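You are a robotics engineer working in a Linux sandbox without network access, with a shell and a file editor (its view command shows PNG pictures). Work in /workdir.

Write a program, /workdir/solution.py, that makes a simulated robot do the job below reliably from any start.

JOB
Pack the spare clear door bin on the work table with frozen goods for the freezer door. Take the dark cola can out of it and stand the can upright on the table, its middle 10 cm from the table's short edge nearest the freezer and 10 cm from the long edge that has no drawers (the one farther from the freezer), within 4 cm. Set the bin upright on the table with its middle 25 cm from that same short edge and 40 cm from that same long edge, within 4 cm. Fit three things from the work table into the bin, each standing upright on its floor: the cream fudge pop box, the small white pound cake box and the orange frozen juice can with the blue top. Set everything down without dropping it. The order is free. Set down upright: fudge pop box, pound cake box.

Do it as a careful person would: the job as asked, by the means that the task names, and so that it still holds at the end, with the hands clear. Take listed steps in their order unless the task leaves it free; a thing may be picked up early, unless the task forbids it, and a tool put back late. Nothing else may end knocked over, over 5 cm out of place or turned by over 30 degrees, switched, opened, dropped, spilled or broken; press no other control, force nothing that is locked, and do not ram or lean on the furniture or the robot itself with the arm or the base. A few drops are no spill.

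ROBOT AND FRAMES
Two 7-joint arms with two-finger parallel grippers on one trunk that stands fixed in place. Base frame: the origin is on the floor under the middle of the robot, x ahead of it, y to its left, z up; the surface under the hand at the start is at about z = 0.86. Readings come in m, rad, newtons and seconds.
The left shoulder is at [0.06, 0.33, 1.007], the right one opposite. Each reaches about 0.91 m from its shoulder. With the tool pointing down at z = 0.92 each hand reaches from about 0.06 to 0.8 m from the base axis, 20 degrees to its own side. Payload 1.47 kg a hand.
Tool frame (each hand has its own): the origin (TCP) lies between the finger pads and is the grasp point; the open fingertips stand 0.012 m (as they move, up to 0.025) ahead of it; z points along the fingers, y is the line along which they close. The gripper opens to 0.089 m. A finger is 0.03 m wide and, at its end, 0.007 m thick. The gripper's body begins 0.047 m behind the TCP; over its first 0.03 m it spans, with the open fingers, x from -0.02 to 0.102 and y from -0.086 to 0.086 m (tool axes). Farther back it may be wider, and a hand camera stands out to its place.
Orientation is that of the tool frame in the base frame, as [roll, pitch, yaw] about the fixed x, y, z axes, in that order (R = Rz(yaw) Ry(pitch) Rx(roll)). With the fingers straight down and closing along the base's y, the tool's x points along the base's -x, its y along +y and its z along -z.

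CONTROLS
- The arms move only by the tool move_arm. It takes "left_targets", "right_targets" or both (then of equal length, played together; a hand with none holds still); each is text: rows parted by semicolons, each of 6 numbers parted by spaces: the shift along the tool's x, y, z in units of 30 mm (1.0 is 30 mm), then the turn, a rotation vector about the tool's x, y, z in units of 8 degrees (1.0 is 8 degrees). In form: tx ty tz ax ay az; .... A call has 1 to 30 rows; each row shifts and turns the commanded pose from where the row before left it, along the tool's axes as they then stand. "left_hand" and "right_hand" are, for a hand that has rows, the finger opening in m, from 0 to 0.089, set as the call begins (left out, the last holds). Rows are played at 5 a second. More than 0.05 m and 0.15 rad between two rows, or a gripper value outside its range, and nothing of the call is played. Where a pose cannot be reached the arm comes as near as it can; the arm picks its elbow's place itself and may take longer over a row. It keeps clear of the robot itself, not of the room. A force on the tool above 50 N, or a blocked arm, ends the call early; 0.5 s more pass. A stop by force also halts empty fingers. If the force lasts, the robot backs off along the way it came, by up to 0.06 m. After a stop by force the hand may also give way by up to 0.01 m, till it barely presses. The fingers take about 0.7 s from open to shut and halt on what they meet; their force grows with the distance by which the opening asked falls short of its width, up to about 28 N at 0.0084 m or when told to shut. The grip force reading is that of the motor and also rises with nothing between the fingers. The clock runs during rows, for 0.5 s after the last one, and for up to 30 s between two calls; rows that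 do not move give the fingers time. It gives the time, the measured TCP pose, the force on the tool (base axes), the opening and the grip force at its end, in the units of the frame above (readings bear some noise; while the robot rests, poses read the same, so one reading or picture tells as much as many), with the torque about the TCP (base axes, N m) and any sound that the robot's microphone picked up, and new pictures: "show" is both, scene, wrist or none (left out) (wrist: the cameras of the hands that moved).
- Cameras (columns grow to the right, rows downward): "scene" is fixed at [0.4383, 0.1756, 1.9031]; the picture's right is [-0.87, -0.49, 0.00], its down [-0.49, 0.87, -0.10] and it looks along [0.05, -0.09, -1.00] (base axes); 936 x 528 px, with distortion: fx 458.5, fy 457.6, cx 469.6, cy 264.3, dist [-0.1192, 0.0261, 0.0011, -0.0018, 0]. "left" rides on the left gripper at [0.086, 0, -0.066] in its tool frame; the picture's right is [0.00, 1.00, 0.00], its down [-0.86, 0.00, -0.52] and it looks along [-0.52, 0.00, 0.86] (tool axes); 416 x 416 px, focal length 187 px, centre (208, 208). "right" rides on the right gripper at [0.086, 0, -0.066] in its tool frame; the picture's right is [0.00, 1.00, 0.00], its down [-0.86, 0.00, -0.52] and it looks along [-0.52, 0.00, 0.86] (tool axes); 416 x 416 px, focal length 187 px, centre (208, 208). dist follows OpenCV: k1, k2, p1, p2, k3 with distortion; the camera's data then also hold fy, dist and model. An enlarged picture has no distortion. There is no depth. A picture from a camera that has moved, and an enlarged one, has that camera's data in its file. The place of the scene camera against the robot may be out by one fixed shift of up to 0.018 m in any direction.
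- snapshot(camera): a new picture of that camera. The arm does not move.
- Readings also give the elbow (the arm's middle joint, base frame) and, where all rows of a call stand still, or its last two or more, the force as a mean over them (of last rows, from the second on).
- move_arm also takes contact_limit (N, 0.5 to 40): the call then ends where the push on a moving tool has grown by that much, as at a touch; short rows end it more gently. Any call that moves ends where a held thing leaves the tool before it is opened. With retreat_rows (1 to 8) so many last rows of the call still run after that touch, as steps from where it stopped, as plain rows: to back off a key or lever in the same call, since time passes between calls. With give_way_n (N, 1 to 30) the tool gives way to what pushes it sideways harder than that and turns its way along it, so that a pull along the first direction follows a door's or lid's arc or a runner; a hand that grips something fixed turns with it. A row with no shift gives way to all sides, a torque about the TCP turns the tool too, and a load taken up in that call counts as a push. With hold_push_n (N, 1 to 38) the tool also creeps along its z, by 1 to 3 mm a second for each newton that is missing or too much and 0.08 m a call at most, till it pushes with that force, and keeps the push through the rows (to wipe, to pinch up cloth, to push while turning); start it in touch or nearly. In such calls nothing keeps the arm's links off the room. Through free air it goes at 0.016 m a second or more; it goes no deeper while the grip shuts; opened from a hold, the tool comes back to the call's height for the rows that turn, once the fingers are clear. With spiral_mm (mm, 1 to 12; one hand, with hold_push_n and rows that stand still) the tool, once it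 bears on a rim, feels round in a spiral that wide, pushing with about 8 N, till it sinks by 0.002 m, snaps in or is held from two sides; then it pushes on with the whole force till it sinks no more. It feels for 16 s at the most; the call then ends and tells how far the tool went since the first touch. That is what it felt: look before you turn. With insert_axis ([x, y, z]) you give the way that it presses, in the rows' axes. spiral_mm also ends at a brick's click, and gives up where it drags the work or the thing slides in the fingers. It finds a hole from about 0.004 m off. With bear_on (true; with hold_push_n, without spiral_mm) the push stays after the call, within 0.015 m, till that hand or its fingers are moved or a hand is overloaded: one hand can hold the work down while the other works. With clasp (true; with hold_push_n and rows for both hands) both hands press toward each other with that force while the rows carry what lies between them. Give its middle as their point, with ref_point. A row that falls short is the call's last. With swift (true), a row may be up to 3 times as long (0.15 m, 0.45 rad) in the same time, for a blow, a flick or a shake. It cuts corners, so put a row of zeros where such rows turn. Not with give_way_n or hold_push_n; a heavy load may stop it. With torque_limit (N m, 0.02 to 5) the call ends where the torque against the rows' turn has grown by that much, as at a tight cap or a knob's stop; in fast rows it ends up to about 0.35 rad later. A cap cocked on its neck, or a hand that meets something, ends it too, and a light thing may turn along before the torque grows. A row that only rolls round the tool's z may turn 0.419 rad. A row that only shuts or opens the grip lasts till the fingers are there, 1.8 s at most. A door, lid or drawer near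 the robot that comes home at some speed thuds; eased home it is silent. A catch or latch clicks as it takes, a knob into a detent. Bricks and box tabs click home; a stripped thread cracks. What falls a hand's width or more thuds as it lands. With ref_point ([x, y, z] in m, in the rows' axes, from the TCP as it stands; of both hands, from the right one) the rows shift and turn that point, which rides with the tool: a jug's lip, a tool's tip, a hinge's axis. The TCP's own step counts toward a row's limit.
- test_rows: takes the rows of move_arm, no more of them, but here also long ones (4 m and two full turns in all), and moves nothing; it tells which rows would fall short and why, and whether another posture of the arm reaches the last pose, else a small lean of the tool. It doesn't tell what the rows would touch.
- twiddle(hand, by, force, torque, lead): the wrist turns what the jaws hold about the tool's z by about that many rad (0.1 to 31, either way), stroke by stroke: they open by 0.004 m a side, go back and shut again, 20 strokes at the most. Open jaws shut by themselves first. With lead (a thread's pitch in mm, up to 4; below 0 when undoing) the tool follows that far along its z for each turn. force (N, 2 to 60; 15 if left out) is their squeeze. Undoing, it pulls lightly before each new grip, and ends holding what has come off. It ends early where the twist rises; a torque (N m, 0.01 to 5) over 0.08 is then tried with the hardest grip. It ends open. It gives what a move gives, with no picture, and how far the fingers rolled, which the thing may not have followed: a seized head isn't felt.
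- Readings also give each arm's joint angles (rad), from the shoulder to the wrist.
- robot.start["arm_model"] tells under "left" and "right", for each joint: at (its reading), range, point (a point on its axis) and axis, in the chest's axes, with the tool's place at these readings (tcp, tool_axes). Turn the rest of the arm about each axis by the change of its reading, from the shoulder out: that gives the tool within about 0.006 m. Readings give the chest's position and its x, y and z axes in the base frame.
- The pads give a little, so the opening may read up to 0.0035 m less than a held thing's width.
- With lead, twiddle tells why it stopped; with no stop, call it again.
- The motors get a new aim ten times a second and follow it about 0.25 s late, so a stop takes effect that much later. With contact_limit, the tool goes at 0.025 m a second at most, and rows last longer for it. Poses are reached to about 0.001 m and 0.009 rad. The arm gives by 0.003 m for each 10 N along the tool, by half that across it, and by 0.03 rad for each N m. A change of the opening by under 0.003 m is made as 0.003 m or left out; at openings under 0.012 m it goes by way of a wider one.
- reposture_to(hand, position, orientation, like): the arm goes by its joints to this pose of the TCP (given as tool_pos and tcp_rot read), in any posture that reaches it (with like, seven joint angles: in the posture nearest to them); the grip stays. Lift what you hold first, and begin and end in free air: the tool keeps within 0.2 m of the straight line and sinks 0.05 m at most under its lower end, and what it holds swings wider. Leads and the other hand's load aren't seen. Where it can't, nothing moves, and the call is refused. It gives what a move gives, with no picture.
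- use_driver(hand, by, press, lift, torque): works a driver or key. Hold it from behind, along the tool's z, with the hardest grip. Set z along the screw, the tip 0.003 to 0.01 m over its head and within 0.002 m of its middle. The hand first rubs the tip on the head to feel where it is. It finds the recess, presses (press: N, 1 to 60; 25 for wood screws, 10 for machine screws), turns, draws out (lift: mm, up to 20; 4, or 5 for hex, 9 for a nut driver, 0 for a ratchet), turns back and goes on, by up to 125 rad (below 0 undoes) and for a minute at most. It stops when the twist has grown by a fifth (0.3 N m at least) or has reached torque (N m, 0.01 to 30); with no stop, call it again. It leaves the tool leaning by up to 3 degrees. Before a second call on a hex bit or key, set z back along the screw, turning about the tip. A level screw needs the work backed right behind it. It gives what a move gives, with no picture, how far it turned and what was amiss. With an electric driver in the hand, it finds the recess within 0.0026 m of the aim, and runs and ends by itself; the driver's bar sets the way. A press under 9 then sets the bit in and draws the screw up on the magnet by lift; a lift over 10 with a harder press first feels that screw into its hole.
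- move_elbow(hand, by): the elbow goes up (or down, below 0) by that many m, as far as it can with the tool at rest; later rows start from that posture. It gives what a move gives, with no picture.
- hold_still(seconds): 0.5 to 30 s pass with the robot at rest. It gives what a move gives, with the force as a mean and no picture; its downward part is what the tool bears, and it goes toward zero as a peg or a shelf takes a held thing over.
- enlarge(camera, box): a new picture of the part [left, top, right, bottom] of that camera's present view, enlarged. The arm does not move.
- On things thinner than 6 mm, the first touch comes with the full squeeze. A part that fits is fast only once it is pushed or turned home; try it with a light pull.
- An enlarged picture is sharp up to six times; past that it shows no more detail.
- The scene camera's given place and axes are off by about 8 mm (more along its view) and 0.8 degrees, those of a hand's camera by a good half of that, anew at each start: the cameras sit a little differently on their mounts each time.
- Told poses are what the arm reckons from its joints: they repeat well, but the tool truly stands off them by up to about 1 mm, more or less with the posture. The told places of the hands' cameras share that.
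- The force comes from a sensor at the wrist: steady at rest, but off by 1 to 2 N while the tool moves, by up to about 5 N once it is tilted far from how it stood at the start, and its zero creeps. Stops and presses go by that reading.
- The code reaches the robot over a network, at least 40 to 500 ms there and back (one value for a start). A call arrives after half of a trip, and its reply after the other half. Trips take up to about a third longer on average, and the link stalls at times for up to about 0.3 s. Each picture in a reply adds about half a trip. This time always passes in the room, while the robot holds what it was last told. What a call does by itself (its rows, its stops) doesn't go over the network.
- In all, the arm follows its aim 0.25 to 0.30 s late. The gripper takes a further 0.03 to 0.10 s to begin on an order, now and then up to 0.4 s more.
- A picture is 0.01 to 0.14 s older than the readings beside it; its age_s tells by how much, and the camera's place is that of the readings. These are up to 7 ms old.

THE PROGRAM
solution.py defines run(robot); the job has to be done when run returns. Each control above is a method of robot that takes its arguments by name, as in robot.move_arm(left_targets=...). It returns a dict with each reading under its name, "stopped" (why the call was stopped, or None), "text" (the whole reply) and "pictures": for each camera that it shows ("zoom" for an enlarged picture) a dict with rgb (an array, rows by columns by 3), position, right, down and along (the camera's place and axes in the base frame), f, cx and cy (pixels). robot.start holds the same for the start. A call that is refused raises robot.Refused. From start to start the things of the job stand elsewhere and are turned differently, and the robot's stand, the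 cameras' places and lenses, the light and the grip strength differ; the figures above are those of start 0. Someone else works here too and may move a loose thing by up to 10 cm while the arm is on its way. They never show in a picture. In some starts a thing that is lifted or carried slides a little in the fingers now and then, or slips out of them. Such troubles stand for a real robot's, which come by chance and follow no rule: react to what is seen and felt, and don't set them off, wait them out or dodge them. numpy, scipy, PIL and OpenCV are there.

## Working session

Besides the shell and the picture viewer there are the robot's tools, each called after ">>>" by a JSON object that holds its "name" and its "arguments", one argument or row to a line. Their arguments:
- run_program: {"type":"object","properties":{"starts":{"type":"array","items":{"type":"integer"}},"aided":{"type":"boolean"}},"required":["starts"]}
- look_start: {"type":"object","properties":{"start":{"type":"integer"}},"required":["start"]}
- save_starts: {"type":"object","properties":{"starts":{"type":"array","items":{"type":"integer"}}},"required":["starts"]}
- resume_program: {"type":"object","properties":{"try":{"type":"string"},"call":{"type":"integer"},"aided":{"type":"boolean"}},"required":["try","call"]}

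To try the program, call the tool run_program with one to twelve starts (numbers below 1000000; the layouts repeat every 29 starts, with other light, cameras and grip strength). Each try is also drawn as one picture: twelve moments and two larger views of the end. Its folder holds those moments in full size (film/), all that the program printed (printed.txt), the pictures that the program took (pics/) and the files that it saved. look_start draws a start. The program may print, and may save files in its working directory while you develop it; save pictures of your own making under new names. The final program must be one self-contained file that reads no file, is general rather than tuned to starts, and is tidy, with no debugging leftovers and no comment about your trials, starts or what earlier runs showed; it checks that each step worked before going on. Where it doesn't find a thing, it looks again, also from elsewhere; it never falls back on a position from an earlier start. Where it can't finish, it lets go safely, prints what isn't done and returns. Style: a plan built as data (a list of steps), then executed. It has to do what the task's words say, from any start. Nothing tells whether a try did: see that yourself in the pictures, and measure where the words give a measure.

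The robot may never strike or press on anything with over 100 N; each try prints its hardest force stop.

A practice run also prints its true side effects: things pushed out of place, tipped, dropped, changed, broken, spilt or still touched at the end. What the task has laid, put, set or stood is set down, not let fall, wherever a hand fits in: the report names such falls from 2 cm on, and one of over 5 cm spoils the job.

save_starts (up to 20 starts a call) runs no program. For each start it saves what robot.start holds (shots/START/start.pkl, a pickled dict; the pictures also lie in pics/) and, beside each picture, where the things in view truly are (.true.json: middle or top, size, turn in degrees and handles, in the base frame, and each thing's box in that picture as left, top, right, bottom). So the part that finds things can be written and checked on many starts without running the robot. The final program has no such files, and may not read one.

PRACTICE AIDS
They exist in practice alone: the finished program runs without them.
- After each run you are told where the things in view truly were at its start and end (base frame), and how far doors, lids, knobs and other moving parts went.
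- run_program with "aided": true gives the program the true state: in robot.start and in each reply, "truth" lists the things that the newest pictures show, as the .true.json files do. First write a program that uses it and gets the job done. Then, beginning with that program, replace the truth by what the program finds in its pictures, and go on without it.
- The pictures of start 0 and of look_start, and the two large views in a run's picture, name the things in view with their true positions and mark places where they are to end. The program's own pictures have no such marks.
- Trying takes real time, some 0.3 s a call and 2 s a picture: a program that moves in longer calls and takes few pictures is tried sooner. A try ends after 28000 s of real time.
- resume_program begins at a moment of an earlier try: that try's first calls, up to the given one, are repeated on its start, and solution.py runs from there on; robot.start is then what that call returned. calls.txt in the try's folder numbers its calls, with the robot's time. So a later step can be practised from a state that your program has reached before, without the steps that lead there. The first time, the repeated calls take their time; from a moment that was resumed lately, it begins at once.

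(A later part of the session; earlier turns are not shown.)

```bash
cd /workdir; cat dev/mkx.sh; for i in 5 6 7; do echo "--- x$i"; cat dev/x$i.py; done; sed -n '/PLAN pound/,$p' runs/047_start62/log.txt | grep -v 'refit\|locate' | head -80
```

```text
#!/bin/sh
cd /workdir; (cat src/*.py; echo "$2"; cat dev/$1.py) > solution.py
--- x5

def run(robot):
    W=Worker(robot); T={t['name']:t for t in robot.start['truth']}
    t=T['pound cake box']; cake=W.bench.things['cake']
    cake.place=frame(t['centre'],turn(np.radians(t['yaw'])*UP))
    W.get_ready()
    holds=[h for h in find_holds(cake,UP,W.arms) if abs(h.width-WIDTH)<1e-3]
    h=min(holds,key=lambda h:h.cost); arm=h.arm; side=arm.side
    arm.go(h.hover); arm.feel_to(h.grip,5); cam=W.cameras[arm]; other=0.125-WIDTH
    c=cake.place[:3,3]+0.0625*UP; y=tool_axes(h.grip)[:,1]; x=np.cross(UP,y); x*=np.sign(x@tool_axes(h.grip)[:,0])
    def width():
        v=cam.look(); ys=np.arange(-0.046,0.046,0.0002); res=[]
        for u in (0.004,0.008,0.012,0.016):
            p=v.read(v.rgb.mean(2),v.project(c+x*u+ys[:,None]*y)[None])[0]; d=ndimage.gaussian_filter1d(p,1.5,order=1)
            lo=abs(ys+WIDTH/2-0.002)<0.007; hi=abs(ys-WIDTH/2+0.002)<0.007
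            res.append(ys[(-d*hi).argmax()]-ys[(d*lo).argmax()])
        return np.median(res)*1000
    def mv(a): arm.set_fingers(a/1000); return arm.reply
    def rd(r): return r[side+'_gripper_width']*1000, r[side+'_grip_force']
    w=WIDTH*1000; out=[]; g=h.grip; m0=m=width(); last=None
    for dent in DENTS:
        s=''; rs=[]
        for k,a in enumerate(SEQ(w,dent)):
            r=mv(a); rs.append(r); s+=str(k)*bool(r['stopped'])
        hs=[]
        for _ in range(3): arm.call('hold_still',seconds=0.5); hs.append(arm.reply)
        o=rd(hs[-1])[0]; F=np.mean([rd(r)[1] for r in hs]); low=w-min(rd(r)[0] for r in rs+hs)
        s=('[%g] '%dent)*(dent!=last)+'%.0f/%.1f'%(w-o,F)+('!'+s)*bool(s)+('K%.0f'%low)*int(low>dent+2); last=dent
        st=arm.glide([raised(g,0.02)],step=0.015); arm.call('hold_still',seconds=3)
        arm.feel_to(raised(g,-0.01),1.5,0.002); sl=(arm.tool[2,3]-g[2])*1000; s+=':%.0f'%sl*int(sl>3.5)
        mv(min(w+14,89)); arm.glide([g]); m2=width(); s+='(%.0f)'%((m2-m0)*w/m0)*int(abs(m2-m)>0.9); m=m2; out.append(s)
        if m0-m>4: break
    print('tilt %.1f'%g[4],*out)
def steps(w,dent): return np.arange(w-dent,w+4,3.05)[::-1]
--- x6

def run(robot):
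    W=Worker(robot); T={t['name']:t for t in robot.start['truth']}
    t=T['pound cake box']; cake=W.bench.things['cake']
    cake.place=frame(t['centre'],turn(np.radians(t['yaw'])*UP))
    W.get_ready()
    holds=[h for h in find_holds(cake,UP,W.arms) if abs(h.width-WIDTH)<1e-3]
    h=min(holds,key=lambda h:h.cost); arm=h.arm; side=arm.side
    arm.go(h.hover); arm.feel_to(h.grip,5)
    def mv(a): arm.set_fingers(a/1000); return arm.reply
    def force(n):
        F=[]
        for _ in range(n): arm.call('hold_still',seconds=0.5); F.append(arm.reading('grip_force'))
        return np.mean(F)
    def slip():
        arm.feel_to(raised(g,-0.01),1.5,0.002); return (arm.tool[2,3]-g[2])*1000
    w=WIDTH*1000; out=[]; g=h.grip; last=None; Fs=[]
    for dent in DENTS:
        s=('[%g] '%dent)*(dent!=last); last=dent
        rs=[mv(a) for a in SEQ(w,dent)]; F=force(4)
        s+='%.1f'%F+'!'*bool(rs[-1]['stopped'])
        up=raised(g,0.014); inn=up+np.r_[-0.05*unit((g[:3]-arm.shoulder)*[1,1,0]),0,0]
        arm.play([tool_frame(up)]); arm.call('hold_still',seconds=3)
        s1=slip()
        if s1<3.5:
            arm.glide([up],step=0.008); arm.glide([inn,up]*4,step=0.025); arm.call('hold_still',seconds=8); F2=force(4); Fs.append(F2/F)
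            s2=slip(); s+=(':LATE%.0f'%(s2-s1))*int(s2-s1>2)
        else: s+=':%.0f'%s1
        mv(min(w+14,89)); arm.glide([g]); out.append(s)
    print('tilt %.1f relax %.2f'%(g[4],np.mean(Fs)),*out)
def steps(w,dent): return np.arange(w-dent,w+4,3.05)[::-1]
--- x7

def run(robot):
    W=Worker(robot); T={t['name']:t for t in robot.start['truth']}
    t=T['pound cake box']; cake=W.bench.things['cake']
    cake.place=frame(t['centre'],turn(np.radians(t['yaw'])*UP))
    W.get_ready()
    holds=[h for h in find_holds(cake,UP,W.arms) if abs(h.width-WIDTH)<1e-3]
    h=min(holds,key=lambda h:h.cost); arm=h.arm; g=h.grip; out=[]
    sq,sf,be,sg=arm.set_fingers,arm.settled_grip_force,W.bears,[]
    def sq2(o): sq(o); sg.append(bool(arm.reply['stopped']))
    def sf2(): f=sf(); out.append('%.1f'%f+'!'*any(sg[-2:])); return f
    def be2(*a):
        r=be(*a); s=(arm.tool[2,3]-g[2])*1000; out[-1]+=':%.0f'%s*int(s>3.5); return r
    arm.set_fingers,arm.settled_grip_force,W.bears=sq2,sf2,be2
    for i in range(N):
        W.take(cake,h); z=arm.tool[2,3]
        up=raised(g,0.016); inn=up+np.r_[-0.05*unit((g[:3]-arm.shoulder)*[1,1,0]),0,0]
        arm.glide([up],step=0.008); st=arm.glide([inn,up]*4,step=0.025); arm.call('hold_still',seconds=8); F=sf(); arm.glide([up])
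        arm.feel_to(raised(g,-0.01),1.5,0.002); s=(arm.tool[2,3]-z)*1000
        out.append('->%.1f'%F+'S'*bool(st)+('LATE%.0f'%s)*int(s>2)+' |'); sq(OPEN)
    print('tilt %.1f'%g[4],*out)
104 211.8 PLAN pound cake box left [0.698, 0.38, 0.907, 3.427, 0.0] w 0.05 to [0.53, 0.35, 0.907, 3.534, 0.0] spot 0.3s
109 216.4 top pound cake box [1.  0.3 0. ] 0 -0.017879292336495108
113 228.5    STOP move_arm stopped in row 1 (left hand): the held thing left the tool; the commanded pose is now the  []
115 231.8    STOP move_arm stopped in row 1 (left hand): the held thing left the tool; the commanded pose is now the  []
116 232.8    squeezed 0.0428 2.6
124 244.2    STOP move_arm stopped in row 1 (left hand): the held thing left the tool; the commanded pose is now the  []
124 244.2    touch [-0.3  0.1 14.7] [-0.6 -0.1 -0.9]
124 244.2    TEST pound cake box 2.4N slid 11 lack 0.14
132 254.6    squeezed 0.042 3.8
140 267.5    touch [ 0.1 -0.   4.9] [ 0.4 -0.3 -1. ]
140 267.5    TEST pound cake box 3.1N slid 1 lack 0.00
140 267.5 plan pound cake box left [0.698, 0.38, 0.908, 3.437, -0.002] w 0.05 to [0.53, 0.35, 0.907, 3.534, 0.0] spot 0.1s
144 272.2 load pound cake box slid [0.8 0.1 0.7] 0 deg err [ 0.3 -0.2 -0.2  0. ] tilt 90/90  0.86/44 w 0.0420 3.5N
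144 272.2 plan pound cake box left [0.53, 0.35, 0.932, 3.534, 0.0] w 0.05 to [0.529, 0.35, 0.908, 3.534, 0.003] spot 0.1s
149 281.0    touch [-0.1 -0.6 12.3] [ 0.1 -0.1 -2.1]
154 286.4 PLAN pound cake box left [0.552, 0.359, 0.922, 3.538, 0.65] w 0.05 to [0.507, 0.341, 0.947, 3.534, -0.921] spot 0.2s
159 289.9 top pound cake box [ 0.9  0.4 -0. ] 2.5558313093043683 0.00902489041745137
165 303.9    STOP move_arm stopped in row 1 (left hand): the held thing left the tool; the commanded pose is now the  []
166 305.0    squeezed 0.0432 1.2
174 317.7    touch [ 0.2 -0.2 11.3] [ 0.8  0.3 -0.6]
174 317.7    TEST pound cake box 2.2N slid 7 lack 0.17
182 328.4    squeezed 0.0416 3.5
183 329.8    STOP move_arm stopped in row 1 (left hand): the held thing left the tool; the commanded pose is now the  []
190 340.8    touch [-0.6  0.3 10.6] [0.6 0.1 0. ]
190 340.8    TEST pound cake box 2.4N slid 7 lack 0.15
198 351.0    squeezed 0.0408 3.3
206 363.1    touch [ 0.4  0.2 14.4] [ 0.   0.  -2.6]
206 363.1    TEST pound cake box 3.1N slid 10 lack 0.09
214 373.5    squeezed 0.04 3.3
222 386.6    touch [ 0.2 -0.3  4.4] [ 0.2  0.2 -2.3]
222 386.6    TEST pound cake box 3.6N slid 0 lack 0.00
222 386.6 plan pound cake box left [0.553, 0.358, 0.922, 3.534, 0.65] w 0.05 to [0.507, 0.341, 0.947, 3.534, -0.921] spot 0.1s
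227 394.9 load pound cake box slid [ 1.1 -0.1  0.7] -1 deg err [ 0.9 -0.1  0.3  0. ] tilt 1/2  0.88/38 w 0.0400 3.5N
227 394.9 plan pound cake box left [0.507, 0.341, 0.973, 3.534, -0.921] w 0.05 to [0.506, 0.34, 0.946, 3.534, -0.945] spot 0.1s
233 405.1    touch [-0.7  0.7 12.5] [-0.4  0.1 -2.2]
238 409.9 PLAN pound cake box left [0.529, 0.349, 0.966, 1.962, 0.0] w 0.075 to [0.414, 0.046, 0.969, 3.141, 0.0] GOAL 0.3s
250 429.9    STOP move_arm stopped in row 1 (left hand): the held thing left the tool; the commanded pose is now the  []
253 433.6    squeezed 0.0644 4.4
261 446.5    touch [-0.3  0.1  5.5] [ 0.3  0.  -2.2]
261 446.5    TEST pound cake box 3.1N slid 2 lack 0.00
261 446.5 plan pound cake box left [0.529, 0.352, 0.968, 1.964, -0.0] w 0.075 to [0.414, 0.046, 0.969, 3.141, 0.0] GOAL 0.1s
265 454.3 load pound cake box slid [-0.5 -0.2  2.2] -1 deg err [-1.5  1.6 -1.1  0.2] tilt 0/0   w 0.0640 2.8N
265 454.3 plan pound cake box left [0.426, 0.046, 1.088, 3.141, 0.0] w 0.075 to [0.415, 0.045, 0.971, 3.142, -0.009] GOAL 0.0s
270 468.2    touch [ 1.6 -0.2 11.9] [ 0.6  0.3 -2.1]
275 472.7 PLAN fudge pop box right [0.609, -0.193, 0.957, 3.61, 0.0] w 0.05 to [0.478, 0.103, 0.96, 4.714, -0.0] GOAL 0.2s
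288 497.7    squeezed 0.0476 9.8
296 510.5    touch [-0.3 -1.4  6.3] [ 0.1 -0.8 -5.1]
296 510.5    TEST fudge pop box 9.3N slid 2 lack 0.00
296 510.5 plan fudge pop box right [0.609, -0.194, 0.959, 3.608, -0.005] w 0.05 to [0.478, 0.103, 0.96, 4.714, -0.0] GOAL 0.1s
300 517.2 load fudge pop box slid [-0.3  0.   1.4] -1 deg err [ 0.2 -0.9  0.7  0. ] tilt 1/1   w 0.0476 9.7N
300 517.2 plan fudge pop box right [0.483, 0.103, 1.113, 4.714, 0.0] w 0.05 to [0.478, 0.104, 0.961, 4.715, -0.017] GOAL 0.1s
305 532.3    touch [-0.3 -1.2 13.5] [ 0.  -0.8 -5.1]
```

```bash
cd /workdir; sed -n '/PLAN pound/,$p' runs/047_start64/log.txt | grep -v 'refit\|locate' | head -60; cat src/60_plan.py
```

```text
 79 142.1 PLAN pound cake box left [0.685, 0.342, 0.957, 1.907, 0.0] w 0.075 to [0.5, 0.41, 0.957, 1.963, 0.0] spot 0.2s
 92 163.9    squeezed 0.0656 2.7
100 174.9    touch [ 0.6 -0.7  5.3] [-0.1 -0.1 -2.9]
100 174.9    TEST pound cake box 2.4N slid 1 lack 0.15
107 181.8    STOP move_arm stopped in row 1 (left hand): the held thing left the tool; the commanded pose is now the  []
109 183.9    squeezed 0.064 4.2
117 195.2    touch [-0.  -0.   2.7] [ 0.4 -0.1 -2.2]
117 195.2    TEST pound cake box 3.0N slid -1 lack 0.00
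117 195.2 plan pound cake box left [0.686, 0.342, 0.956, 1.912, -0.005] w 0.075 to [0.5, 0.41, 0.957, 1.963, 0.0] spot 0.1s
121 201.6 load pound cake box slid [ 1.2 -0.3 -3.7] -0 deg err [0.7 0.3 2.3 0. ] tilt 0/1  0.85/39 w 0.0640 3.5N
121 201.6 plan pound cake box left [0.5, 0.41, 0.982, 1.963, 0.0] w 0.075 to [0.499, 0.411, 0.953, 1.963, -0.002] spot 0.1s
126 208.3    touch [-0.2  0.3 14.4] [-0.1  0.1 -2.5]
131 212.1 PLAN frozen juice can left [0.633, 0.281, 0.91, 1.905, 0.65] w 0.064 to [0.373, 0.337, 0.934, 1.963, -0.921] spot 0.2s
141 224.4 plan frozen juice can left [0.635, 0.279, 0.91, 1.914, 0.65] w 0.064 to [0.373, 0.337, 0.934, 1.963, -0.921] spot 0.1s
146 233.4 load frozen juice can slid [-2.2 -0.5 -1. ] 0 deg err [-0.7  2.5  1.3  0. ] tilt 0/1  0.84/58 w 0.0611 20.1N
146 233.4 plan frozen juice can left [0.373, 0.337, 0.959, 1.963, -0.921] w 0.064 to [0.373, 0.335, 0.935, 1.963, -0.921] spot 0.1s
151 239.8    touch [ 0.7 -2.2 13.5] [-0.4  0.3 -3.8]
158 245.8 PLAN frozen juice can left [0.381, 0.318, 0.943, 3.142, 0.0] w 0.064 to [0.416, 0.157, 0.946, 3.142, -0.0] GOAL 0.5s
169 261.1 plan frozen juice can left [0.382, 0.317, 0.943, 3.136, -0.0] w 0.064 to [0.416, 0.157, 0.946, 3.142, -0.0] GOAL 0.1s
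173 266.9 load frozen juice can slid [ 0.6  0.  -2.3] 1 deg err [0.6 0.9 1.8 0. ] tilt 1/1   w 0.0627 19.9N
173 266.9 plan frozen juice can left [0.434, 0.157, 1.065, 3.142, -0.0] w 0.064 to [0.416, 0.158, 0.944, 3.142, 0.021] GOAL 0.0s
178 279.1    touch [-0.6  1.8 14.6] [ 0.2 -0.1 -3.2]
185 285.0 PLAN pound cake box left [0.5, 0.411, 0.966, 1.966, 0.0] w 0.075 to [0.416, 0.046, 0.969, 3.143, 0.0] GOAL 0.2s
198 301.7    STOP move_arm stopped in row 1 (left hand): the held thing left the tool; the commanded pose is now the  []
198 301.7    squeezed 0.0653 5.8
199 302.7    STOP move_arm stopped in row 1 (left hand): the held thing left the tool; the commanded pose is now the  []
206 311.7    touch [-1.  -0.1 15.5] [-0.3 -0.1  0. ]
206 311.7    TEST pound cake box 3.0N slid 12 lack 0.09
215 321.9    STOP move_arm stopped in row 1 (left hand): the held thing left the tool; the commanded pose is now the  []
215 321.9    squeezed 0.0666 8.8
216 323.1    STOP move_arm stopped in row 1 (left hand): the held thing left the tool; the commanded pose is now the  []
223 332.1    touch [-0.4  0.3 16.2] [0.2 0.1 0. ]
223 332.1    TEST pound cake box 3.2N slid 12 lack 0.09
229 339.7    STOP move_arm stopped in row 1 (left hand): the held thing left the tool; the commanded pose is now the  []
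232 342.3    squeezed 0.0634 4.2
233 344.4    STOP move_arm stopped in row 1 (left hand): the held thing left the tool; the commanded pose is now the  []
240 353.1    touch [-0.5 -0.3 17.8] [0.  0.  1.4]
240 353.1    TEST pound cake box 3.1N slid 14 lack 0.09
245 359.3    STOP move_arm stopped in row 1 (left hand): the held thing left the tool; the commanded pose is now the  []
246 360.8    STOP move_arm stopped in row 1 (left hand): the held thing left the tool; the commanded pose is now the  []
249 363.6    squeezed 0.0624 4.0
257 374.8    touch [0.2 0.4 3.6] [ 0.2 -0.3 -2.9]
257 374.8    TEST pound cake box 2.8N slid -0 lack 0.00
257 374.8 plan pound cake box left [0.501, 0.412, 0.966, 1.962, 0.0] w 0.075 to [0.416, 0.046, 0.969, 3.143, 0.0] GOAL 0.1s
261 381.7 load pound cake box slid [-2.  -0.2 -1.7] 0 deg err [0.7 0.5 1.9 0.2] tilt 0/0   w 0.0621 2.7N
261 381.7 plan pound cake box left [0.428, 0.046, 1.088, 3.143, 0.0] w 0.075 to [0.418, 0.046, 0.967, 3.144, 0.001] GOAL 0.1s
266 393.7    touch [ 2.3 -1.2 14.5] [ 0.2 -0.1 -2.1]
271 397.4 PLAN fudge pop box right [0.53, -0.242, 0.957, 2.962, 0.0] w 0.05 to [0.478, 0.108, 0.96, 4.715, 0.0] GOAL 0.2s
283 416.4    squeezed 0.048 8.4
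291 427.5    touch [-0.   0.2  4.4] [ 0.2 -0.1 -5.6]
291 427.5    TEST fudge pop box 8.2N slid 0 lack 0.00
291 427.5 plan fudge pop box right [0.53, -0.24, 0.957, 2.962, 0.002] w 0.05 to [0.478, 0.108, 0.96, 4.715, 0.0] GOAL 0.1s
295 434.4 load fudge pop box slid [ 0.8 -0.2 -1.6] -0 deg err [-0.3  1.2  1.2  0.2] tilt 0/0   w 0.0477 8.1N
295 434.4 plan fudge pop box right [0.483, 0.108, 1.113, 4.715, -0.0] w 0.05 to [0.478, 0.106, 0.958, 4.716, -0.006] GOAL 0.1s
300 447.6    touch [ 0.6  0.9 14.5] [-0.2 -0.1 -5.1]


# ------------------------------------------------------------------ planning

HEIGHTS = np.array([0.03, 0.06, 0.1, 0.13, 0.16, 0.2, 0.26])
DETOURS = lattice(np.arange(0.3, 0.71, 0.1), np.arange(-0.3, 0.51, 0.16)).reshape(-1, 2)


@dataclass
class Goal:
    """Where a thing is to rest: the point under it, its yaw if that matters, and which way up.

    It comes down off to one side by lead, and moves across at lead_height, so
    that it meets no rim on its way into a tight place.
    """
    foot: np.ndarray
    yaw: float = None
    up: np.ndarray = field(default_factory=UP.copy)
    lead: np.ndarray = field(default_factory=lambda: np.zeros(3))
    lead_height: float = 0.015
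    most_tilt: float = 1.0

    def place(self, thing):
        return frame(self.foot + thing.rest_height(UP) * UP, turn((self.yaw or 0) * UP))

    def landings(self, thing, held):
        """The hand poses that put the thing here; held is the thing's frame in the tool's."""
        up = held[:3, :3] @ self.up
        poses = np.array([[0, 0, 0, 0, np.arctan2(-up[0], -up[2])]])
        yaws = ALL_YAWS
        if self.yaw is not None:
            yaws = self.yaw - heading(tool_axes(poses[0]) @ held[:3, 0]) + np.arange(0, 6.28, thing.symmetry)
        poses = poses + np.outer(yaws, [0, 0, 0, 1, 0])
        poses[:, :3] = self.foot + thing.rest_height(self.up) * UP - tool_axes(poses) @ held[:3, 3]
        return poses

    def descent(self, landing, height):
        """The waypoints from a height down to a little above the landing."""
        aside = landing + np.r_[self.lead, 0, 0]
        return [raised(aside, height), raised(aside, self.lead_height),
                raised(landing, self.lead_height), raised(landing, 0.015)]


@dataclass(eq=False)
class Hold:
    """A way to hold a thing, and what it costs."""
    arm: Arm
    grip: np.ndarray
    hover: np.ndarray
    width: float
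    held: np.ndarray
    cost: float = 0.0
    room: float = None
    taken: bool = False
    inertia: float = 0.05  # the cost of each radian by which the hand turns on its way

    @property
    def opening(self):
        return min(self.width + 0.036, OPEN)


@dataclass
class Transfer:
    """A hold, the goal that it serves, the hand's pose there and the waypoints to above that."""
    hold: Hold
    goal: Goal
    landing: np.ndarray
    way: list


def find_route(arm, start, end, points, relief):
    """The shortest waypoints from one hand pose to another that keep points of the tool clear, or None."""
    def level(pose, z):
        return np.r_[pose[:2], max(z, pose[2]), pose[3:]]

    def length(way):
        return np.linalg.norm(np.diff(way, axis=0)[:, :3] * [1, 1, 1.3], axis=1).sum() + 0.02 * len(way)

    ways = [[start, end]]
    for z in min(start[2], end[2]) + HEIGHTS:
        up, over = level(start, z), level(end, z)
        ways += [[start, up, end], [start, over, end], [start, up, over, end]]
        for place in DETOURS:
            via = np.r_[place, z, (start[3:] + end[3:]) / 2]
            ways += [[start, via, end], [start, up, via, over, end]]
    ways.sort(key=length)
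    at_ends = max(0.002, min(relief.room_along([pose], points) for pose in (start, end)))
    for wanted in sorted({at_ends, min(at_ends, 0.008)}, reverse=True):
        for way in ways:
            if all(relief.room_along(way, some) >= wanted for some in (points[::7], points)) and arm.reaches(way):
                return way[1:]
    return None


def clear_above(arm, pose, points, relief):
    """The lowest pose above a given one that has the best room within the arm's reach, and that room."""
    poses = np.array([raised(pose, height) for height in np.arange(0, 0.2, 0.0085)])
    rooms = np.array([relief.room_along([pose], points) for pose in poses])
    rooms *= np.cumprod(arm.postures(poses)[1] > 0)
    return poses[rooms.argmax()], rooms.max()


def find_holds(thing, up, arms, riders=()):
    """The holds within reach from which a thing can be put down with a given direction up."""
    grips = list(thing.grips(up))
    if not grips:
        return []
    top, holds = max(one.top for one in (thing, *riders)), []
    for arm in arms:
        poses = arm.unwound(np.array([pose for pose, _, _ in grips]))
        hovers = np.array([backed(pose, 0.06 * abs(pose[4])) for pose in poses])
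        hovers[:, 2] = top + 0.05
        slacks = np.minimum(arm.postures(poses)[1], arm.postures(hovers)[1])
        holds += [Hold(arm, pose, hover, width, np.linalg.inv(tool_frame(pose)) @ thing.place,
                       cost + arm.strain(pose) + 0.8 * max(0.3 - slack, 0))
                  for pose, hover, slack, (_, width, cost) in zip(poses, hovers, slacks, grips) if slack > 0.03]
    return holds


def within_reach(options, batch=300):
    """Those of the options (cost, hold, goal, landing) that land within reach, also from a little above."""
    for first in range(0, len(options), batch):
        some = options[first:first + batch]
        landings = np.array([option[3] for option in some])
        slacks = {arm: np.minimum(arm.postures(landings)[1], arm.postures(raised(landings, 0.08))[1])
                  for arm in {option[1].arm for option in some}}
        yield from (option for k, option in enumerate(some) if slacks[option[1].arm][k] > 0.03)


def find_transfer(thing, holds, goals, reliefs, patience=12):
    """The cheapest way found to bring a thing to one of the goals, or None.

    reliefs tells for each arm what it has to keep clear of, the thing itself left out.
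    """
    options = [(hold.cost + hold.arm.strain(landing) + hold.inertia * abs(landing[3] - hold.grip[3]) + 0.02 * rank,
                hold, goal, landing)
               for hold, (rank, goal) in product(holds, enumerate(goals))
               for landing in hold.arm.unwound(goal.landings(thing, hold.held))
               if abs(landing[4]) <= goal.most_tilt + 0.1 * hold.taken]
    best, least = None, np.inf
    for cost, hold, goal, landing in within_reach(sorted(options, key=lambda option: option[0])):
        arm, relief = hold.arm, reliefs[hold.arm]
        if cost + 0.1 >= least or patience == 0:
            break
        if hold.room is None:
            closing = np.vstack([gripper_points(gap) for gap in np.linspace(hold.width, hold.opening, 3)])
            hold.room = min(relief.room_along([hold.hover, hold.grip], gripper_points(hold.opening)),
                            relief.room_along([hold.grip], closing))
        descent = goal.descent(landing, 0.1) + [landing]
        room = hold.room and relief.room_along(descent, gripper_points(hold.width + RELEASE))
        if not room or (cost := cost + 0.0011 / hold.room + 0.0008 / room) >= least:
            continue
        points = np.vstack([gripper_points(hold.width), outward(hold.held, thing.skin)])
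        (start, at_start), (end, at_end) = (clear_above(arm, pose, points, relief)
                                            for pose in (hold.grip, goal.descent(landing, 0)[0]))
        headroom = min(at_start, at_end)
        way = headroom >= (0.002 if hold.taken else 0.008) and find_route(arm, start, end, points, relief)
        patience -= 1
        if way and (cost := cost + 30 * (Relief.MARGINS[-1] - headroom)) < least:
            best, least = Transfer(hold, goal, landing, [start] + way), cost
    return best


def find_pull(thing, holds, goal, reliefs, lane):
    """The best way to pull a thing straight across the table to a goal, or None.

    lane tells what the thing has to keep clear of.
    """
    best, least = None, np.inf
    for hold in holds:
        arm = hold.arm
        landing = arm.unwound(goal.landings(thing, hold.held))[0]
        room = reliefs[arm].room_along([hold.hover, hold.grip], gripper_points(hold.opening))
        if room and (cost := hold.cost + arm.strain(landing) + 0.002 / room) < least:
            points = np.vstack([gripper_points(hold.opening), outward(hold.held, thing.skin + 0.03 * UP)])
            if lane.room_along([hold.grip, landing], points) and arm.reaches([hold.grip, landing]):
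                best, least = Transfer(hold, goal, landing, [landing]), cost
    return best
```

```bash
cd /workdir; cat > solution.py <<'EOF'
import numpy as np
def run(robot):
    def sh(tag,r):
        return '%s:%.1f/%.1f%s@%.1f'%(tag,r['left_gripper_width']*1000,r['left_grip_force'],'!'*bool(r['stopped']),r['t']-T[0])
    T=[robot.start['t']]
    f=open('exp.txt','w')
    for cyc in range(6):
        out=[]
        for a in (76.4,73.3,70.3,67.2,64.2):
            r=robot.move_arm(left_targets='0 0 0 0 0 0',left_hand=a/1000); out.append(sh('%g'%a,r)); T[0]=r['t']
            if r['stopped']:
                if cyc==0: f.write(r['text']+'\n')
                for _ in range(4):
                    r=robot.hold_still(seconds=0.5); out.append(sh('h',r)); T[0]=r['t']
        for _ in range(6):
            r=robot.hold_still(seconds=0.5); out.append(sh('h',r)); T[0]=r['t']
        r=robot.move_arm(left_targets='0 0 0 0 0 0',left_hand=0.084); T[0]=r['t']
        f.write(' '.join(out)+'\n')
    f.close()
EOF
```

```text
(no output)
```

>>> {"name": "resume_program", "arguments": {
  "try": "047_start53",
  "call": 117,
  "aided": true
}}

```text
start 53: the program ran to its end; ended at 308 s after 96 calls; force stops 0; side effects: none; picture: runs/048_start53/film.png
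truly, at the start (base frame, m): drink can middle [0.61, 0.042, 0.921], turned 90.0 degrees; work table top [0.95, 0.1, 0.86], turned 90.0 degrees; door bin middle [0.612, 0.042, 0.908], turned 90.0 degrees; fudge pop box middle [0.681, -0.234, 0.922], turned -14.0 degrees; spare door bin top [0.61, 0.042, 0.863], turned 90.0 degrees; pound cake box middle [0.447, 0.44, 0.922], turned -96.0 degrees; frozen juice can middle [0.498, 0.349, 0.915], turned -179.0 degrees
truly, at the end (base frame, m): drink can middle [0.35, -0.201, 0.917], turned 90.0 degrees; work table top [0.95, 0.1, 0.86], turned 90.0 degrees; door bin middle [0.502, 0.1, 0.908], turned 90.0 degrees; fudge pop box middle [0.681, -0.234, 0.922], turned -14.0 degrees; spare door bin top [0.5, 0.1, 0.863], turned 90.0 degrees; pound cake box middle [0.448, 0.442, 0.922], turned -97.0 degrees; frozen juice can middle [0.469, 0.155, 0.919], turned 159.0 degrees
```

```bash
cd /workdir; cat runs/048_start53/exp.txt
```

```text
t: 201.2
left_tool_pos: [0.4472, 0.4424, 0.9572]
left_tcp_rot: [3.139, 0.002, -0.122]
left_ft_force: [-0.2, 0.2, -0.3]
left_mean force: [-0.29, -0.42, 0.68]
left_torque: [0.0, -0.06, 0.03]
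left_gripper_width: 0.0733
left_grip_force: 0.2
left_joint angles: [-0.227, -0.206, -0.054, 2.29, -0.009, 1.061, -0.398]
left_elbow: [0.051, 0.331, 1.3049]
right_tool_pos: [0.4391, -0.3212, 1.2199]
right_tcp_rot: [3.138, 0.25, -1.571]
right_ft_force: [0.2, 0.1, 0.0]
right_mean force: [0.1, 0.15, 0.31]
right_torque: [-0.02, 0.04, 0.01]
right_gripper_width: 0.0884
right_grip_force: 0.0
right_joint angles: [-0.26, -0.201, 0.091, 1.531, 0.274, 1.848, 1.468]
right_elbow: [0.054, -0.324, 1.305]
left joints allow a turn about the tool's z of: [2.793, -3.491]
chest position: [0.0001, 0.0001, 1.007]
chest axes: [[1.0, 0.0, 0.0], [0.0, 1.0, 0.0], [0.0, 0.0, 1.0]]
head pan, tilt: [0.148, 0.96]
stopped in row 1 (left hand): the held thing left the tool; the commanded pose is now the measured one
t: 209.5
left_tool_pos: [0.4469, 0.4423, 0.9569]
left_tcp_rot: [3.136, 0.003, -0.12]
left_ft_force: [-0.8, -0.2, 0.0]
left_mean force: [-0.33, 0.05, 2.0]
left_torque: [0.0, 0.05, 0.02]
left_gripper_width: 0.0652
left_grip_force: 6.8
left_joint angles: [-0.227, -0.206, -0.054, 2.288, -0.009, 1.065, -0.396]
left_elbow: [0.051, 0.331, 1.3049]
right_tool_pos: [0.4391, -0.3212, 1.2199]
right_tcp_rot: [3.138, 0.25, -1.571]
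right_ft_force: [0.2, 0.0, 0.2]
right_mean force: [0.11, 0.03, 0.27]
right_torque: [-0.01, 0.04, 0.01]
right_gripper_width: 0.0884
right_grip_force: 0.0
right_joint angles: [-0.26, -0.201, 0.091, 1.531, 0.274, 1.848, 1.468]
right_elbow: [0.054, -0.324, 1.305]
left joints allow a turn about the tool's z of: [2.793, -3.491]
chest position: [0.0001, 0.0001, 1.007]
chest axes: [[1.0, 0.0, 0.0], [0.0, 1.0, 0.0], [0.0, 0.0, 1.0]]
head pan, tilt: [0.148, 0.96]
stopped in row 1 (left hand): the held thing left the tool; the commanded pose is now the measured one
76.4:76.3/1.3@1.0 73.3:73.3/0.2!@1.5 h:73.3/0.1@1.2 h:73.3/0.9@1.1 h:73.3/0.3@1.1 h:73.3/0.2@1.1 70.3:69.1/2.1@1.0 67.2:67.1/2.7@1.1 64.2:65.2/6.8!@1.7 h:63.5/4.3@1.1 h:63.5/3.5@1.1 h:63.5/3.8@1.1 h:63.5/3.5@1.1 h:63.5/3.7@1.1 h:63.5/4.0@1.1 h:63.5/3.8@1.1 h:63.5/4.0@1.1 h:63.5/3.6@1.1 h:63.5/3.2@1.1
76.4:76.3/0.2@1.1 73.3:73.6/0.3@1.4 70.3:69.1/1.5@1.0 67.2:67.7/2.2@1.1 64.2:63.5/4.2@1.0 h:63.5/4.5@1.1 h:63.5/4.4@1.1 h:63.5/3.7@1.2 h:63.5/4.2@1.1 h:63.5/4.7@1.1 h:63.5/4.4@1.1
76.4:76.3/0.1@1.1 73.3:74.0/0.1@1.4 70.3:68.8/2.2@1.1 67.2:67.1/2.8@1.0 64.2:65.2/5.0!@1.5 h:64.8/3.7@1.1 h:64.4/2.8@1.1 h:64.4/2.5@1.1 h:64.4/2.6@1.1 h:64.4/2.9@1.1 h:64.4/2.6@1.2 h:64.4/3.3@1.1 h:64.4/3.2@1.1 h:64.4/3.1@1.1 h:64.4/3.2@1.1
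76.4:76.3/0.0@1.1 73.3:73.3/0.0@1.4 70.3:70.0/1.2@0.8 67.2:66.8/1.7@1.1 64.2:65.2/4.9!@1.5 h:64.8/1.6@1.1 h:64.8/1.5@1.1 h:64.8/1.2@1.1 h:64.8/1.9@1.1 h:64.8/1.8@1.2 h:64.8/1.2@1.1 h:64.8/1.3@1.1 h:64.8/2.0@1.1 h:64.8/1.4@1.1 h:64.8/1.9@1.1
76.4:76.9/0.1@1.1 73.3:73.6/0.1@0.9 70.3:69.1/0.6@1.4 67.2:66.4/1.9@1.0 64.2:64.8/3.3@1.1 h:64.8/2.8@1.1 h:64.8/2.7@1.1 h:64.8/3.1@1.1 h:64.8/3.1@1.1 h:64.8/2.9@1.1 h:64.8/2.4@1.1
76.4:76.9/0.1@1.0 73.3:73.6/0.0@1.4 70.3:69.7/0.9@1.4 67.2:68.0/0.8!@1.5 h:68.0/1.0@1.1 h:68.0/1.0@1.1 h:68.0/1.0@1.1 h:68.0/0.8@1.1 64.2:65.2/1.6!@1.5 h:66.4/0.0@1.2 h:64.1/2.5@1.1 h:64.1/2.8@1.1 h:64.1/3.3@1.1 h:64.1/3.0@1.1 h:64.1/2.4@1.1 h:64.1/2.1@1.1 h:64.1/2.8@1.3 h:64.1/2.6@1.1 h:64.1/2.6@1.1
```

```bash
cd /workdir; for i in 2 3 4; do echo "--- x$i"; tail -n 22 dev/x$i.py | cut -c1-220; done
```

```text
--- x2
        v=cam.look(); tool=arm.tool; c=cake.place[:3,3].copy()
        y=tool[:3,1]; x=np.cross(UP,y); x*=np.sign(x@tool[:3,0])
        segs=np.array([[c+x*other/2+s*y*w/2000+z*UP,c+x*other/2+s*y*w/2000+(z+0.012)*UP] for s in (1,-1) for z in (-0.045,-0.03,-0.015)])
        n,off,st=find_edges(v,segs,None,0.006)
        mid=segs.mean(1); rate=((v.project(mid+0.001*y)-v.project(mid))*n).sum(1)
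        d=off/rate
        cake.place[:3,3]+=y*(np.median(d[:3])+np.median(d[3:]))/2000
        return w+np.median(d[:3])-np.median(d[3:])
    def mv(a): arm.set_fingers(a/1000); return arm.reply
    def rd(r): return r[side+'_gripper_width']*1000, r[side+'_grip_force']
    w=WIDTH*1000; m=width(w); m=width(m); bias=m-w; out={p:[] for p in PROTOS}
    for i in range(N):
        for p in PROTOS:
            name,dent=p; t=w-dent
            seq={'direct':[t],'near':[w+3,t],'steps':list(np.arange(t,w+4,3.2)[::-1]),'two':[w+3,t+dent/2,t]}[name]
            rs=[mv(a) for a in seq]; hs=[robot.hold_still(seconds=0.5) for _ in range(3)]
            o=rd(hs[-1])[0]; F=np.mean([rd(x)[1] for x in hs]); pk=max(rd(r)[1] for r in rs+hs)
            mv(min(w+14,89)); w2=width(w+bias)-bias
            out[p].append('%.1f%s%s%s'%(F,'!' if any(r['stopped'] for r in rs) else '','^%.0f'%pk if pk>6.5 else '','(%.1f)'%(w2-w) if abs(w2-w)>0.5 else ''))
            w=w2
    print(side,'bias %.1f end %.1f'%(bias,w))
    for p in PROTOS: print(*p,':',*out[p])
--- x3
    W.get_ready()
    holds=[h for h in find_holds(cake,UP,W.arms) if abs(h.width-WIDTH)<1e-3]
    h=min(holds,key=lambda h:h.cost); arm=h.arm; side=arm.side
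    arm.go(raised(h.hover,0.08)); arm.go(h.hover); arm.feel_to(h.grip,5)
    def mv(a): arm.set_fingers(a/1000); return arm.reply
    def rd(r): return r[side+'_gripper_width']*1000, r[side+'_grip_force']
    w=WIDTH*1000; out={p:[] for p in PROTOS}
    for i in range(N):
        for p in PROTOS:
            name,dent=p; t=w-dent
            seq={'direct':[t],'near':[w+3,t],'steps':list(np.arange(t,w+4,3.2)[::-1])}[name]
            rs=[mv(a) for a in seq]; arm.call('hold_still',seconds=0.5); hs=[arm.reply]
            o,F=rd(hs[-1]); pk=max(rd(r)[1] for r in rs+hs)
            s='%.1f%s%s'%(w-o,'!' if any(r['stopped'] for r in rs) else '','^%.0f'%pk if pk>6.5 else '')
            if LIFT:
                g=h.grip; up=raised(g,0.025); inn=up+np.r_[-0.05*unit((g[:3]-arm.shoulder)*[1,1,0]),0,0]
                st=arm.glide([up],step=0.015) or arm.glide([inn,up],step=0.025)
                arm.call('hold_still',seconds=1); f=arm.reading('ft_force')[2]
                arm.glide([up]); arm.feel_to(raised(g,-0.01),1.5,0.002); sl=(arm.tool[2,3]-g[2])*1000; s+=':%.0f'%sl*int(sl>3.5)+'S'*bool(st)
            mv(min(w+14,89)); arm.glide([h.grip])
            out[p].append(s)
    for p in PROTOS: print(*p,':',*out[p])
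--- x4
    cake.place=frame(t['centre'],turn(np.radians(t['yaw'])*UP))
    W.get_ready()
    holds=[h for h in find_holds(cake,UP,W.arms) if abs(h.width-WIDTH)<1e-3]
    h=min(holds,key=lambda h:h.cost); arm=h.arm; side=arm.side
    arm.go(h.hover); arm.feel_to(h.grip,5)
    def mv(a): arm.set_fingers(a/1000); return arm.reply
    def rd(r): return r[side+'_gripper_width']*1000, r[side+'_grip_force']
    w=WIDTH*1000; out=[]; y=np.r_[tool_axes(h.grip)[:,1],0,0]
    for i in range(N):
        g=h.grip+y*OFFSET*(0.5 if i%2 else -0.5); arm.glide([g]); s=''; rs=[]
        for k,a in enumerate(np.arange(w-DENT,w+4,3.2)[::-1]):
            r=mv(a); rs.append(r); s+=str(k)*bool(r['stopped'])
            if RISE and w-DENT+1<a<w-3:
                arm.play([tool_frame(raised(np.r_[g[:2],arm.pose[2],g[3:]],RISE))]); s+='r'*bool(arm.reply['stopped'])
        hs=[]
        for _ in range(3): arm.call('hold_still',seconds=0.5); hs.append(arm.reply)
        o=rd(hs[-1])[0]; F=np.mean([rd(r)[1] for r in hs]); low=w-min(rd(r)[0] for r in rs+hs)
        s='%.1f/%.1f'%(w-o,F)+('!'+s)*bool(s)+('K%.0f'%low)*int(low>DENT+2)
        st=arm.glide([raised(g,0.02)],step=0.015); arm.call('hold_still',seconds=2)
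        arm.feel_to(raised(g,-0.01),1.5,0.002); sl=(arm.tool[2,3]-g[2])*1000; s+=':%.0f'%sl*int(sl>3.5)+'S'*bool(st)
        mv(min(w+14,89)); out.append(s)
    print(*out)
```

```bash
cd /workdir; cat > solution.py <<'EOF'
import numpy as np
def run(robot):
    T=[robot.start['t']]
    def sh(tag,r):
        return '%s%.1f/%.1f%s@%.1f'%(tag,r['left_gripper_width']*1000,r['left_grip_force'],'!'*bool(r['stopped']),r['t']-T[0])
    f=open('exp.txt','w')
    r=robot.snapshot(camera='left'); f.write(str(list(r.keys()))+'\n')
    T[0]=r.get('t',T[0])
    s=1
    for cyc in range(9):
        out=[]
        mode=cyc%3
        for a in (76.4,73.3,70.3,67.2,64.2):
            s=-s
            rows={0:'0 0 %g 0 0 0'%(0.01*s),1:';'.join(['0 0 0 0 0 0']*10),2:';'.join(['0 0 0.01 0 0 0;0 0 -0.01 0 0 0']*5)}[mode]
            r=robot.move_arm(left_targets=rows,left_hand=a/1000); out.append(sh('| %g: '%a,r))
            if mode==0 or r['stopped']:
                for _ in range(2):
                    r=robot.hold_still(seconds=0.5); out.append(sh('h',r))
            T[0]=r['t']
        for _ in range(2):
            r=robot.hold_still(seconds=0.5); out.append(sh('h',r))
        r=robot.move_arm(left_targets='0 0 0 0 0 0',left_hand=0.084); T[0]=r['t']
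        f.write('mode %d '%mode+' '.join(out)+'\n')
    f.close()
EOF
```

```text
(no output)
```

>>> {"name": "resume_program", "arguments": {
  "try": "047_start53",
  "call": 117
}}

```text
start 53: the program ran to its end; ended at 375 s after 125 calls; force stops 0; side effects: none; picture: runs/049_start53/film.png
truly, at the start (base frame, m): drink can middle [0.61, 0.042, 0.921], turned 90.0 degrees; work table top [0.95, 0.1, 0.86], turned 90.0 degrees; door bin middle [0.612, 0.042, 0.908], turned 90.0 degrees; fudge pop box middle [0.681, -0.234, 0.922], turned -14.0 degrees; spare door bin top [0.61, 0.042, 0.863], turned 90.0 degrees; pound cake box middle [0.447, 0.44, 0.922], turned -96.0 degrees; frozen juice can middle [0.498, 0.349, 0.915], turned -179.0 degrees
truly, at the end (base frame, m): drink can middle [0.35, -0.201, 0.917], turned 90.0 degrees; work table top [0.95, 0.1, 0.86], turned 90.0 degrees; door bin middle [0.502, 0.1, 0.908], turned 90.0 degrees; fudge pop box middle [0.681, -0.234, 0.922], turned -14.0 degrees; spare door bin top [0.5, 0.1, 0.863], turned 90.0 degrees; pound cake box middle [0.449, 0.441, 0.922], turned -97.0 degrees; frozen juice can middle [0.469, 0.155, 0.919], turned 159.0 degrees
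```

```bash
cd /workdir; cat runs/049_start53/exp.txt
```

```text
['stopped', 'text', 'taken', 'pictures']
mode 0 | 76.4: 76.0/0.1@1.2 h76.0/0.3@2.3 h76.0/0.0@3.4 | 73.3: 73.6/1.0@0.8 h73.6/1.1@2.0 h73.3/0.3@3.1 | 70.3: 69.1/1.9@1.0 h69.1/2.0@2.1 h69.1/1.4@3.2 | 67.2: 67.1/2.1@1.1 h67.1/2.4@2.2 h67.1/2.3@3.3 | 64.2: 59.2/11.3!@2.1 h70.0/0.0@3.2 h65.2/3.3@4.3 h65.2/3.1@1.1 h65.2/3.1@2.2
mode 1 | 76.4: 76.0/0.0@2.8 | 73.3: 73.3/0.5@2.7 | 70.3: 71.3/0.6!@1.2 h70.4/0.0@2.3 h70.4/0.4@3.4 | 67.2: 68.4/1.3!@1.4 h67.1/3.9@2.6 h66.4/2.4@3.6 | 64.2: 64.4/3.0@2.9 h64.4/2.8@1.1 h64.4/2.8@2.2
mode 2 | 76.4: 76.3/0.1@2.8 | 73.3: 73.6/0.1@2.7 | 70.3: 69.7/1.1@2.7 | 67.2: 66.8/1.9@2.8 | 64.2: 74.0/0.1!@1.7 h62.8/4.1@2.8 h62.8/4.5@3.9 h62.8/4.3@1.1 h62.8/4.4@2.2
mode 0 | 76.4: 76.0/0.0@1.1 h76.0/0.1@2.2 h76.0/0.0@3.3 | 73.3: 73.3/0.1@1.4 h73.3/0.5@2.5 h73.3/0.5@3.6 | 70.3: 69.1/1.7@1.1 h68.8/0.9@2.2 h68.8/1.7@3.3 | 67.2: 68.0/4.3!@1.4 h66.8/2.0@2.5 h66.8/1.1@3.6 | 64.2: 64.4/3.2@1.5 h64.4/3.4@2.6 h64.1/3.4@3.7 h64.4/3.8@1.1 h64.1/2.9@2.2
mode 1 | 76.4: 76.0/0.1@2.8 | 73.3: 73.3/0.4@2.7 | 70.3: 69.1/1.6@2.6 | 67.2: 66.8/1.7@2.9 | 64.2: 63.5/3.5@2.7 h63.5/3.5@1.1 h63.5/3.5@2.2
mode 2 | 76.4: 76.3/0.2@2.9 | 73.3: 73.6/0.0@2.6 | 70.3: 70.4/1.3!@1.6 h70.4/0.3@2.7 h70.4/0.3@3.8 | 67.2: 70.4/0.6!@1.6 h68.0/1.0@2.7 h68.0/0.7@3.8 | 64.2: 64.1/6.1!@1.8 h63.5/4.1@2.8 h63.5/3.6@4.0 h63.5/3.7@1.1 h63.5/3.4@2.2
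mode 0 | 76.4: 76.3/0.0@1.1 h76.3/0.0@2.2 h76.3/0.1@3.3 | 73.3: 73.3/0.0@1.4 h73.3/0.0@2.5 h73.3/0.0@3.6 | 70.3: 69.7/1.1@1.4 h69.7/0.5@2.5 h69.7/0.8@3.6 | 67.2: 68.0/0.9!@1.5 h68.0/1.3@2.6 h68.0/1.4@3.7 | 64.2: 65.2/3.0!@1.7 h65.2/1.1@2.8 h74.0/0.0@3.9 h63.2/3.1@1.1 h63.2/3.4@2.2
mode 1 | 76.4: 76.3/0.1@2.8 | 73.3: 73.3/0.0@2.7 | 70.3: 70.7/0.6!@1.5 h70.7/0.1@2.6 h70.7/0.1@3.7 | 67.2: 67.7/1.5!@1.4 h67.7/1.0@2.5 h67.7/0.8@3.6 | 64.2: 65.2/2.7!@1.8 h66.4/8.1@2.9 h62.8/2.9@4.0 h62.8/3.4@1.1 h62.8/3.7@2.3
mode 2 | 76.4: 76.0/0.0@2.9 | 73.3: 72.7/0.1@2.6 | 70.3: 69.7/0.7@2.7 | 67.2: 68.0/1.3!@1.4 h68.0/0.4@2.5 h68.0/0.8@3.6 | 64.2: 65.2/1.4!@1.5 h65.5/3.8@2.6 h64.8/1.9@3.7 h64.8/2.4@1.1 h64.8/2.2@2.2
```

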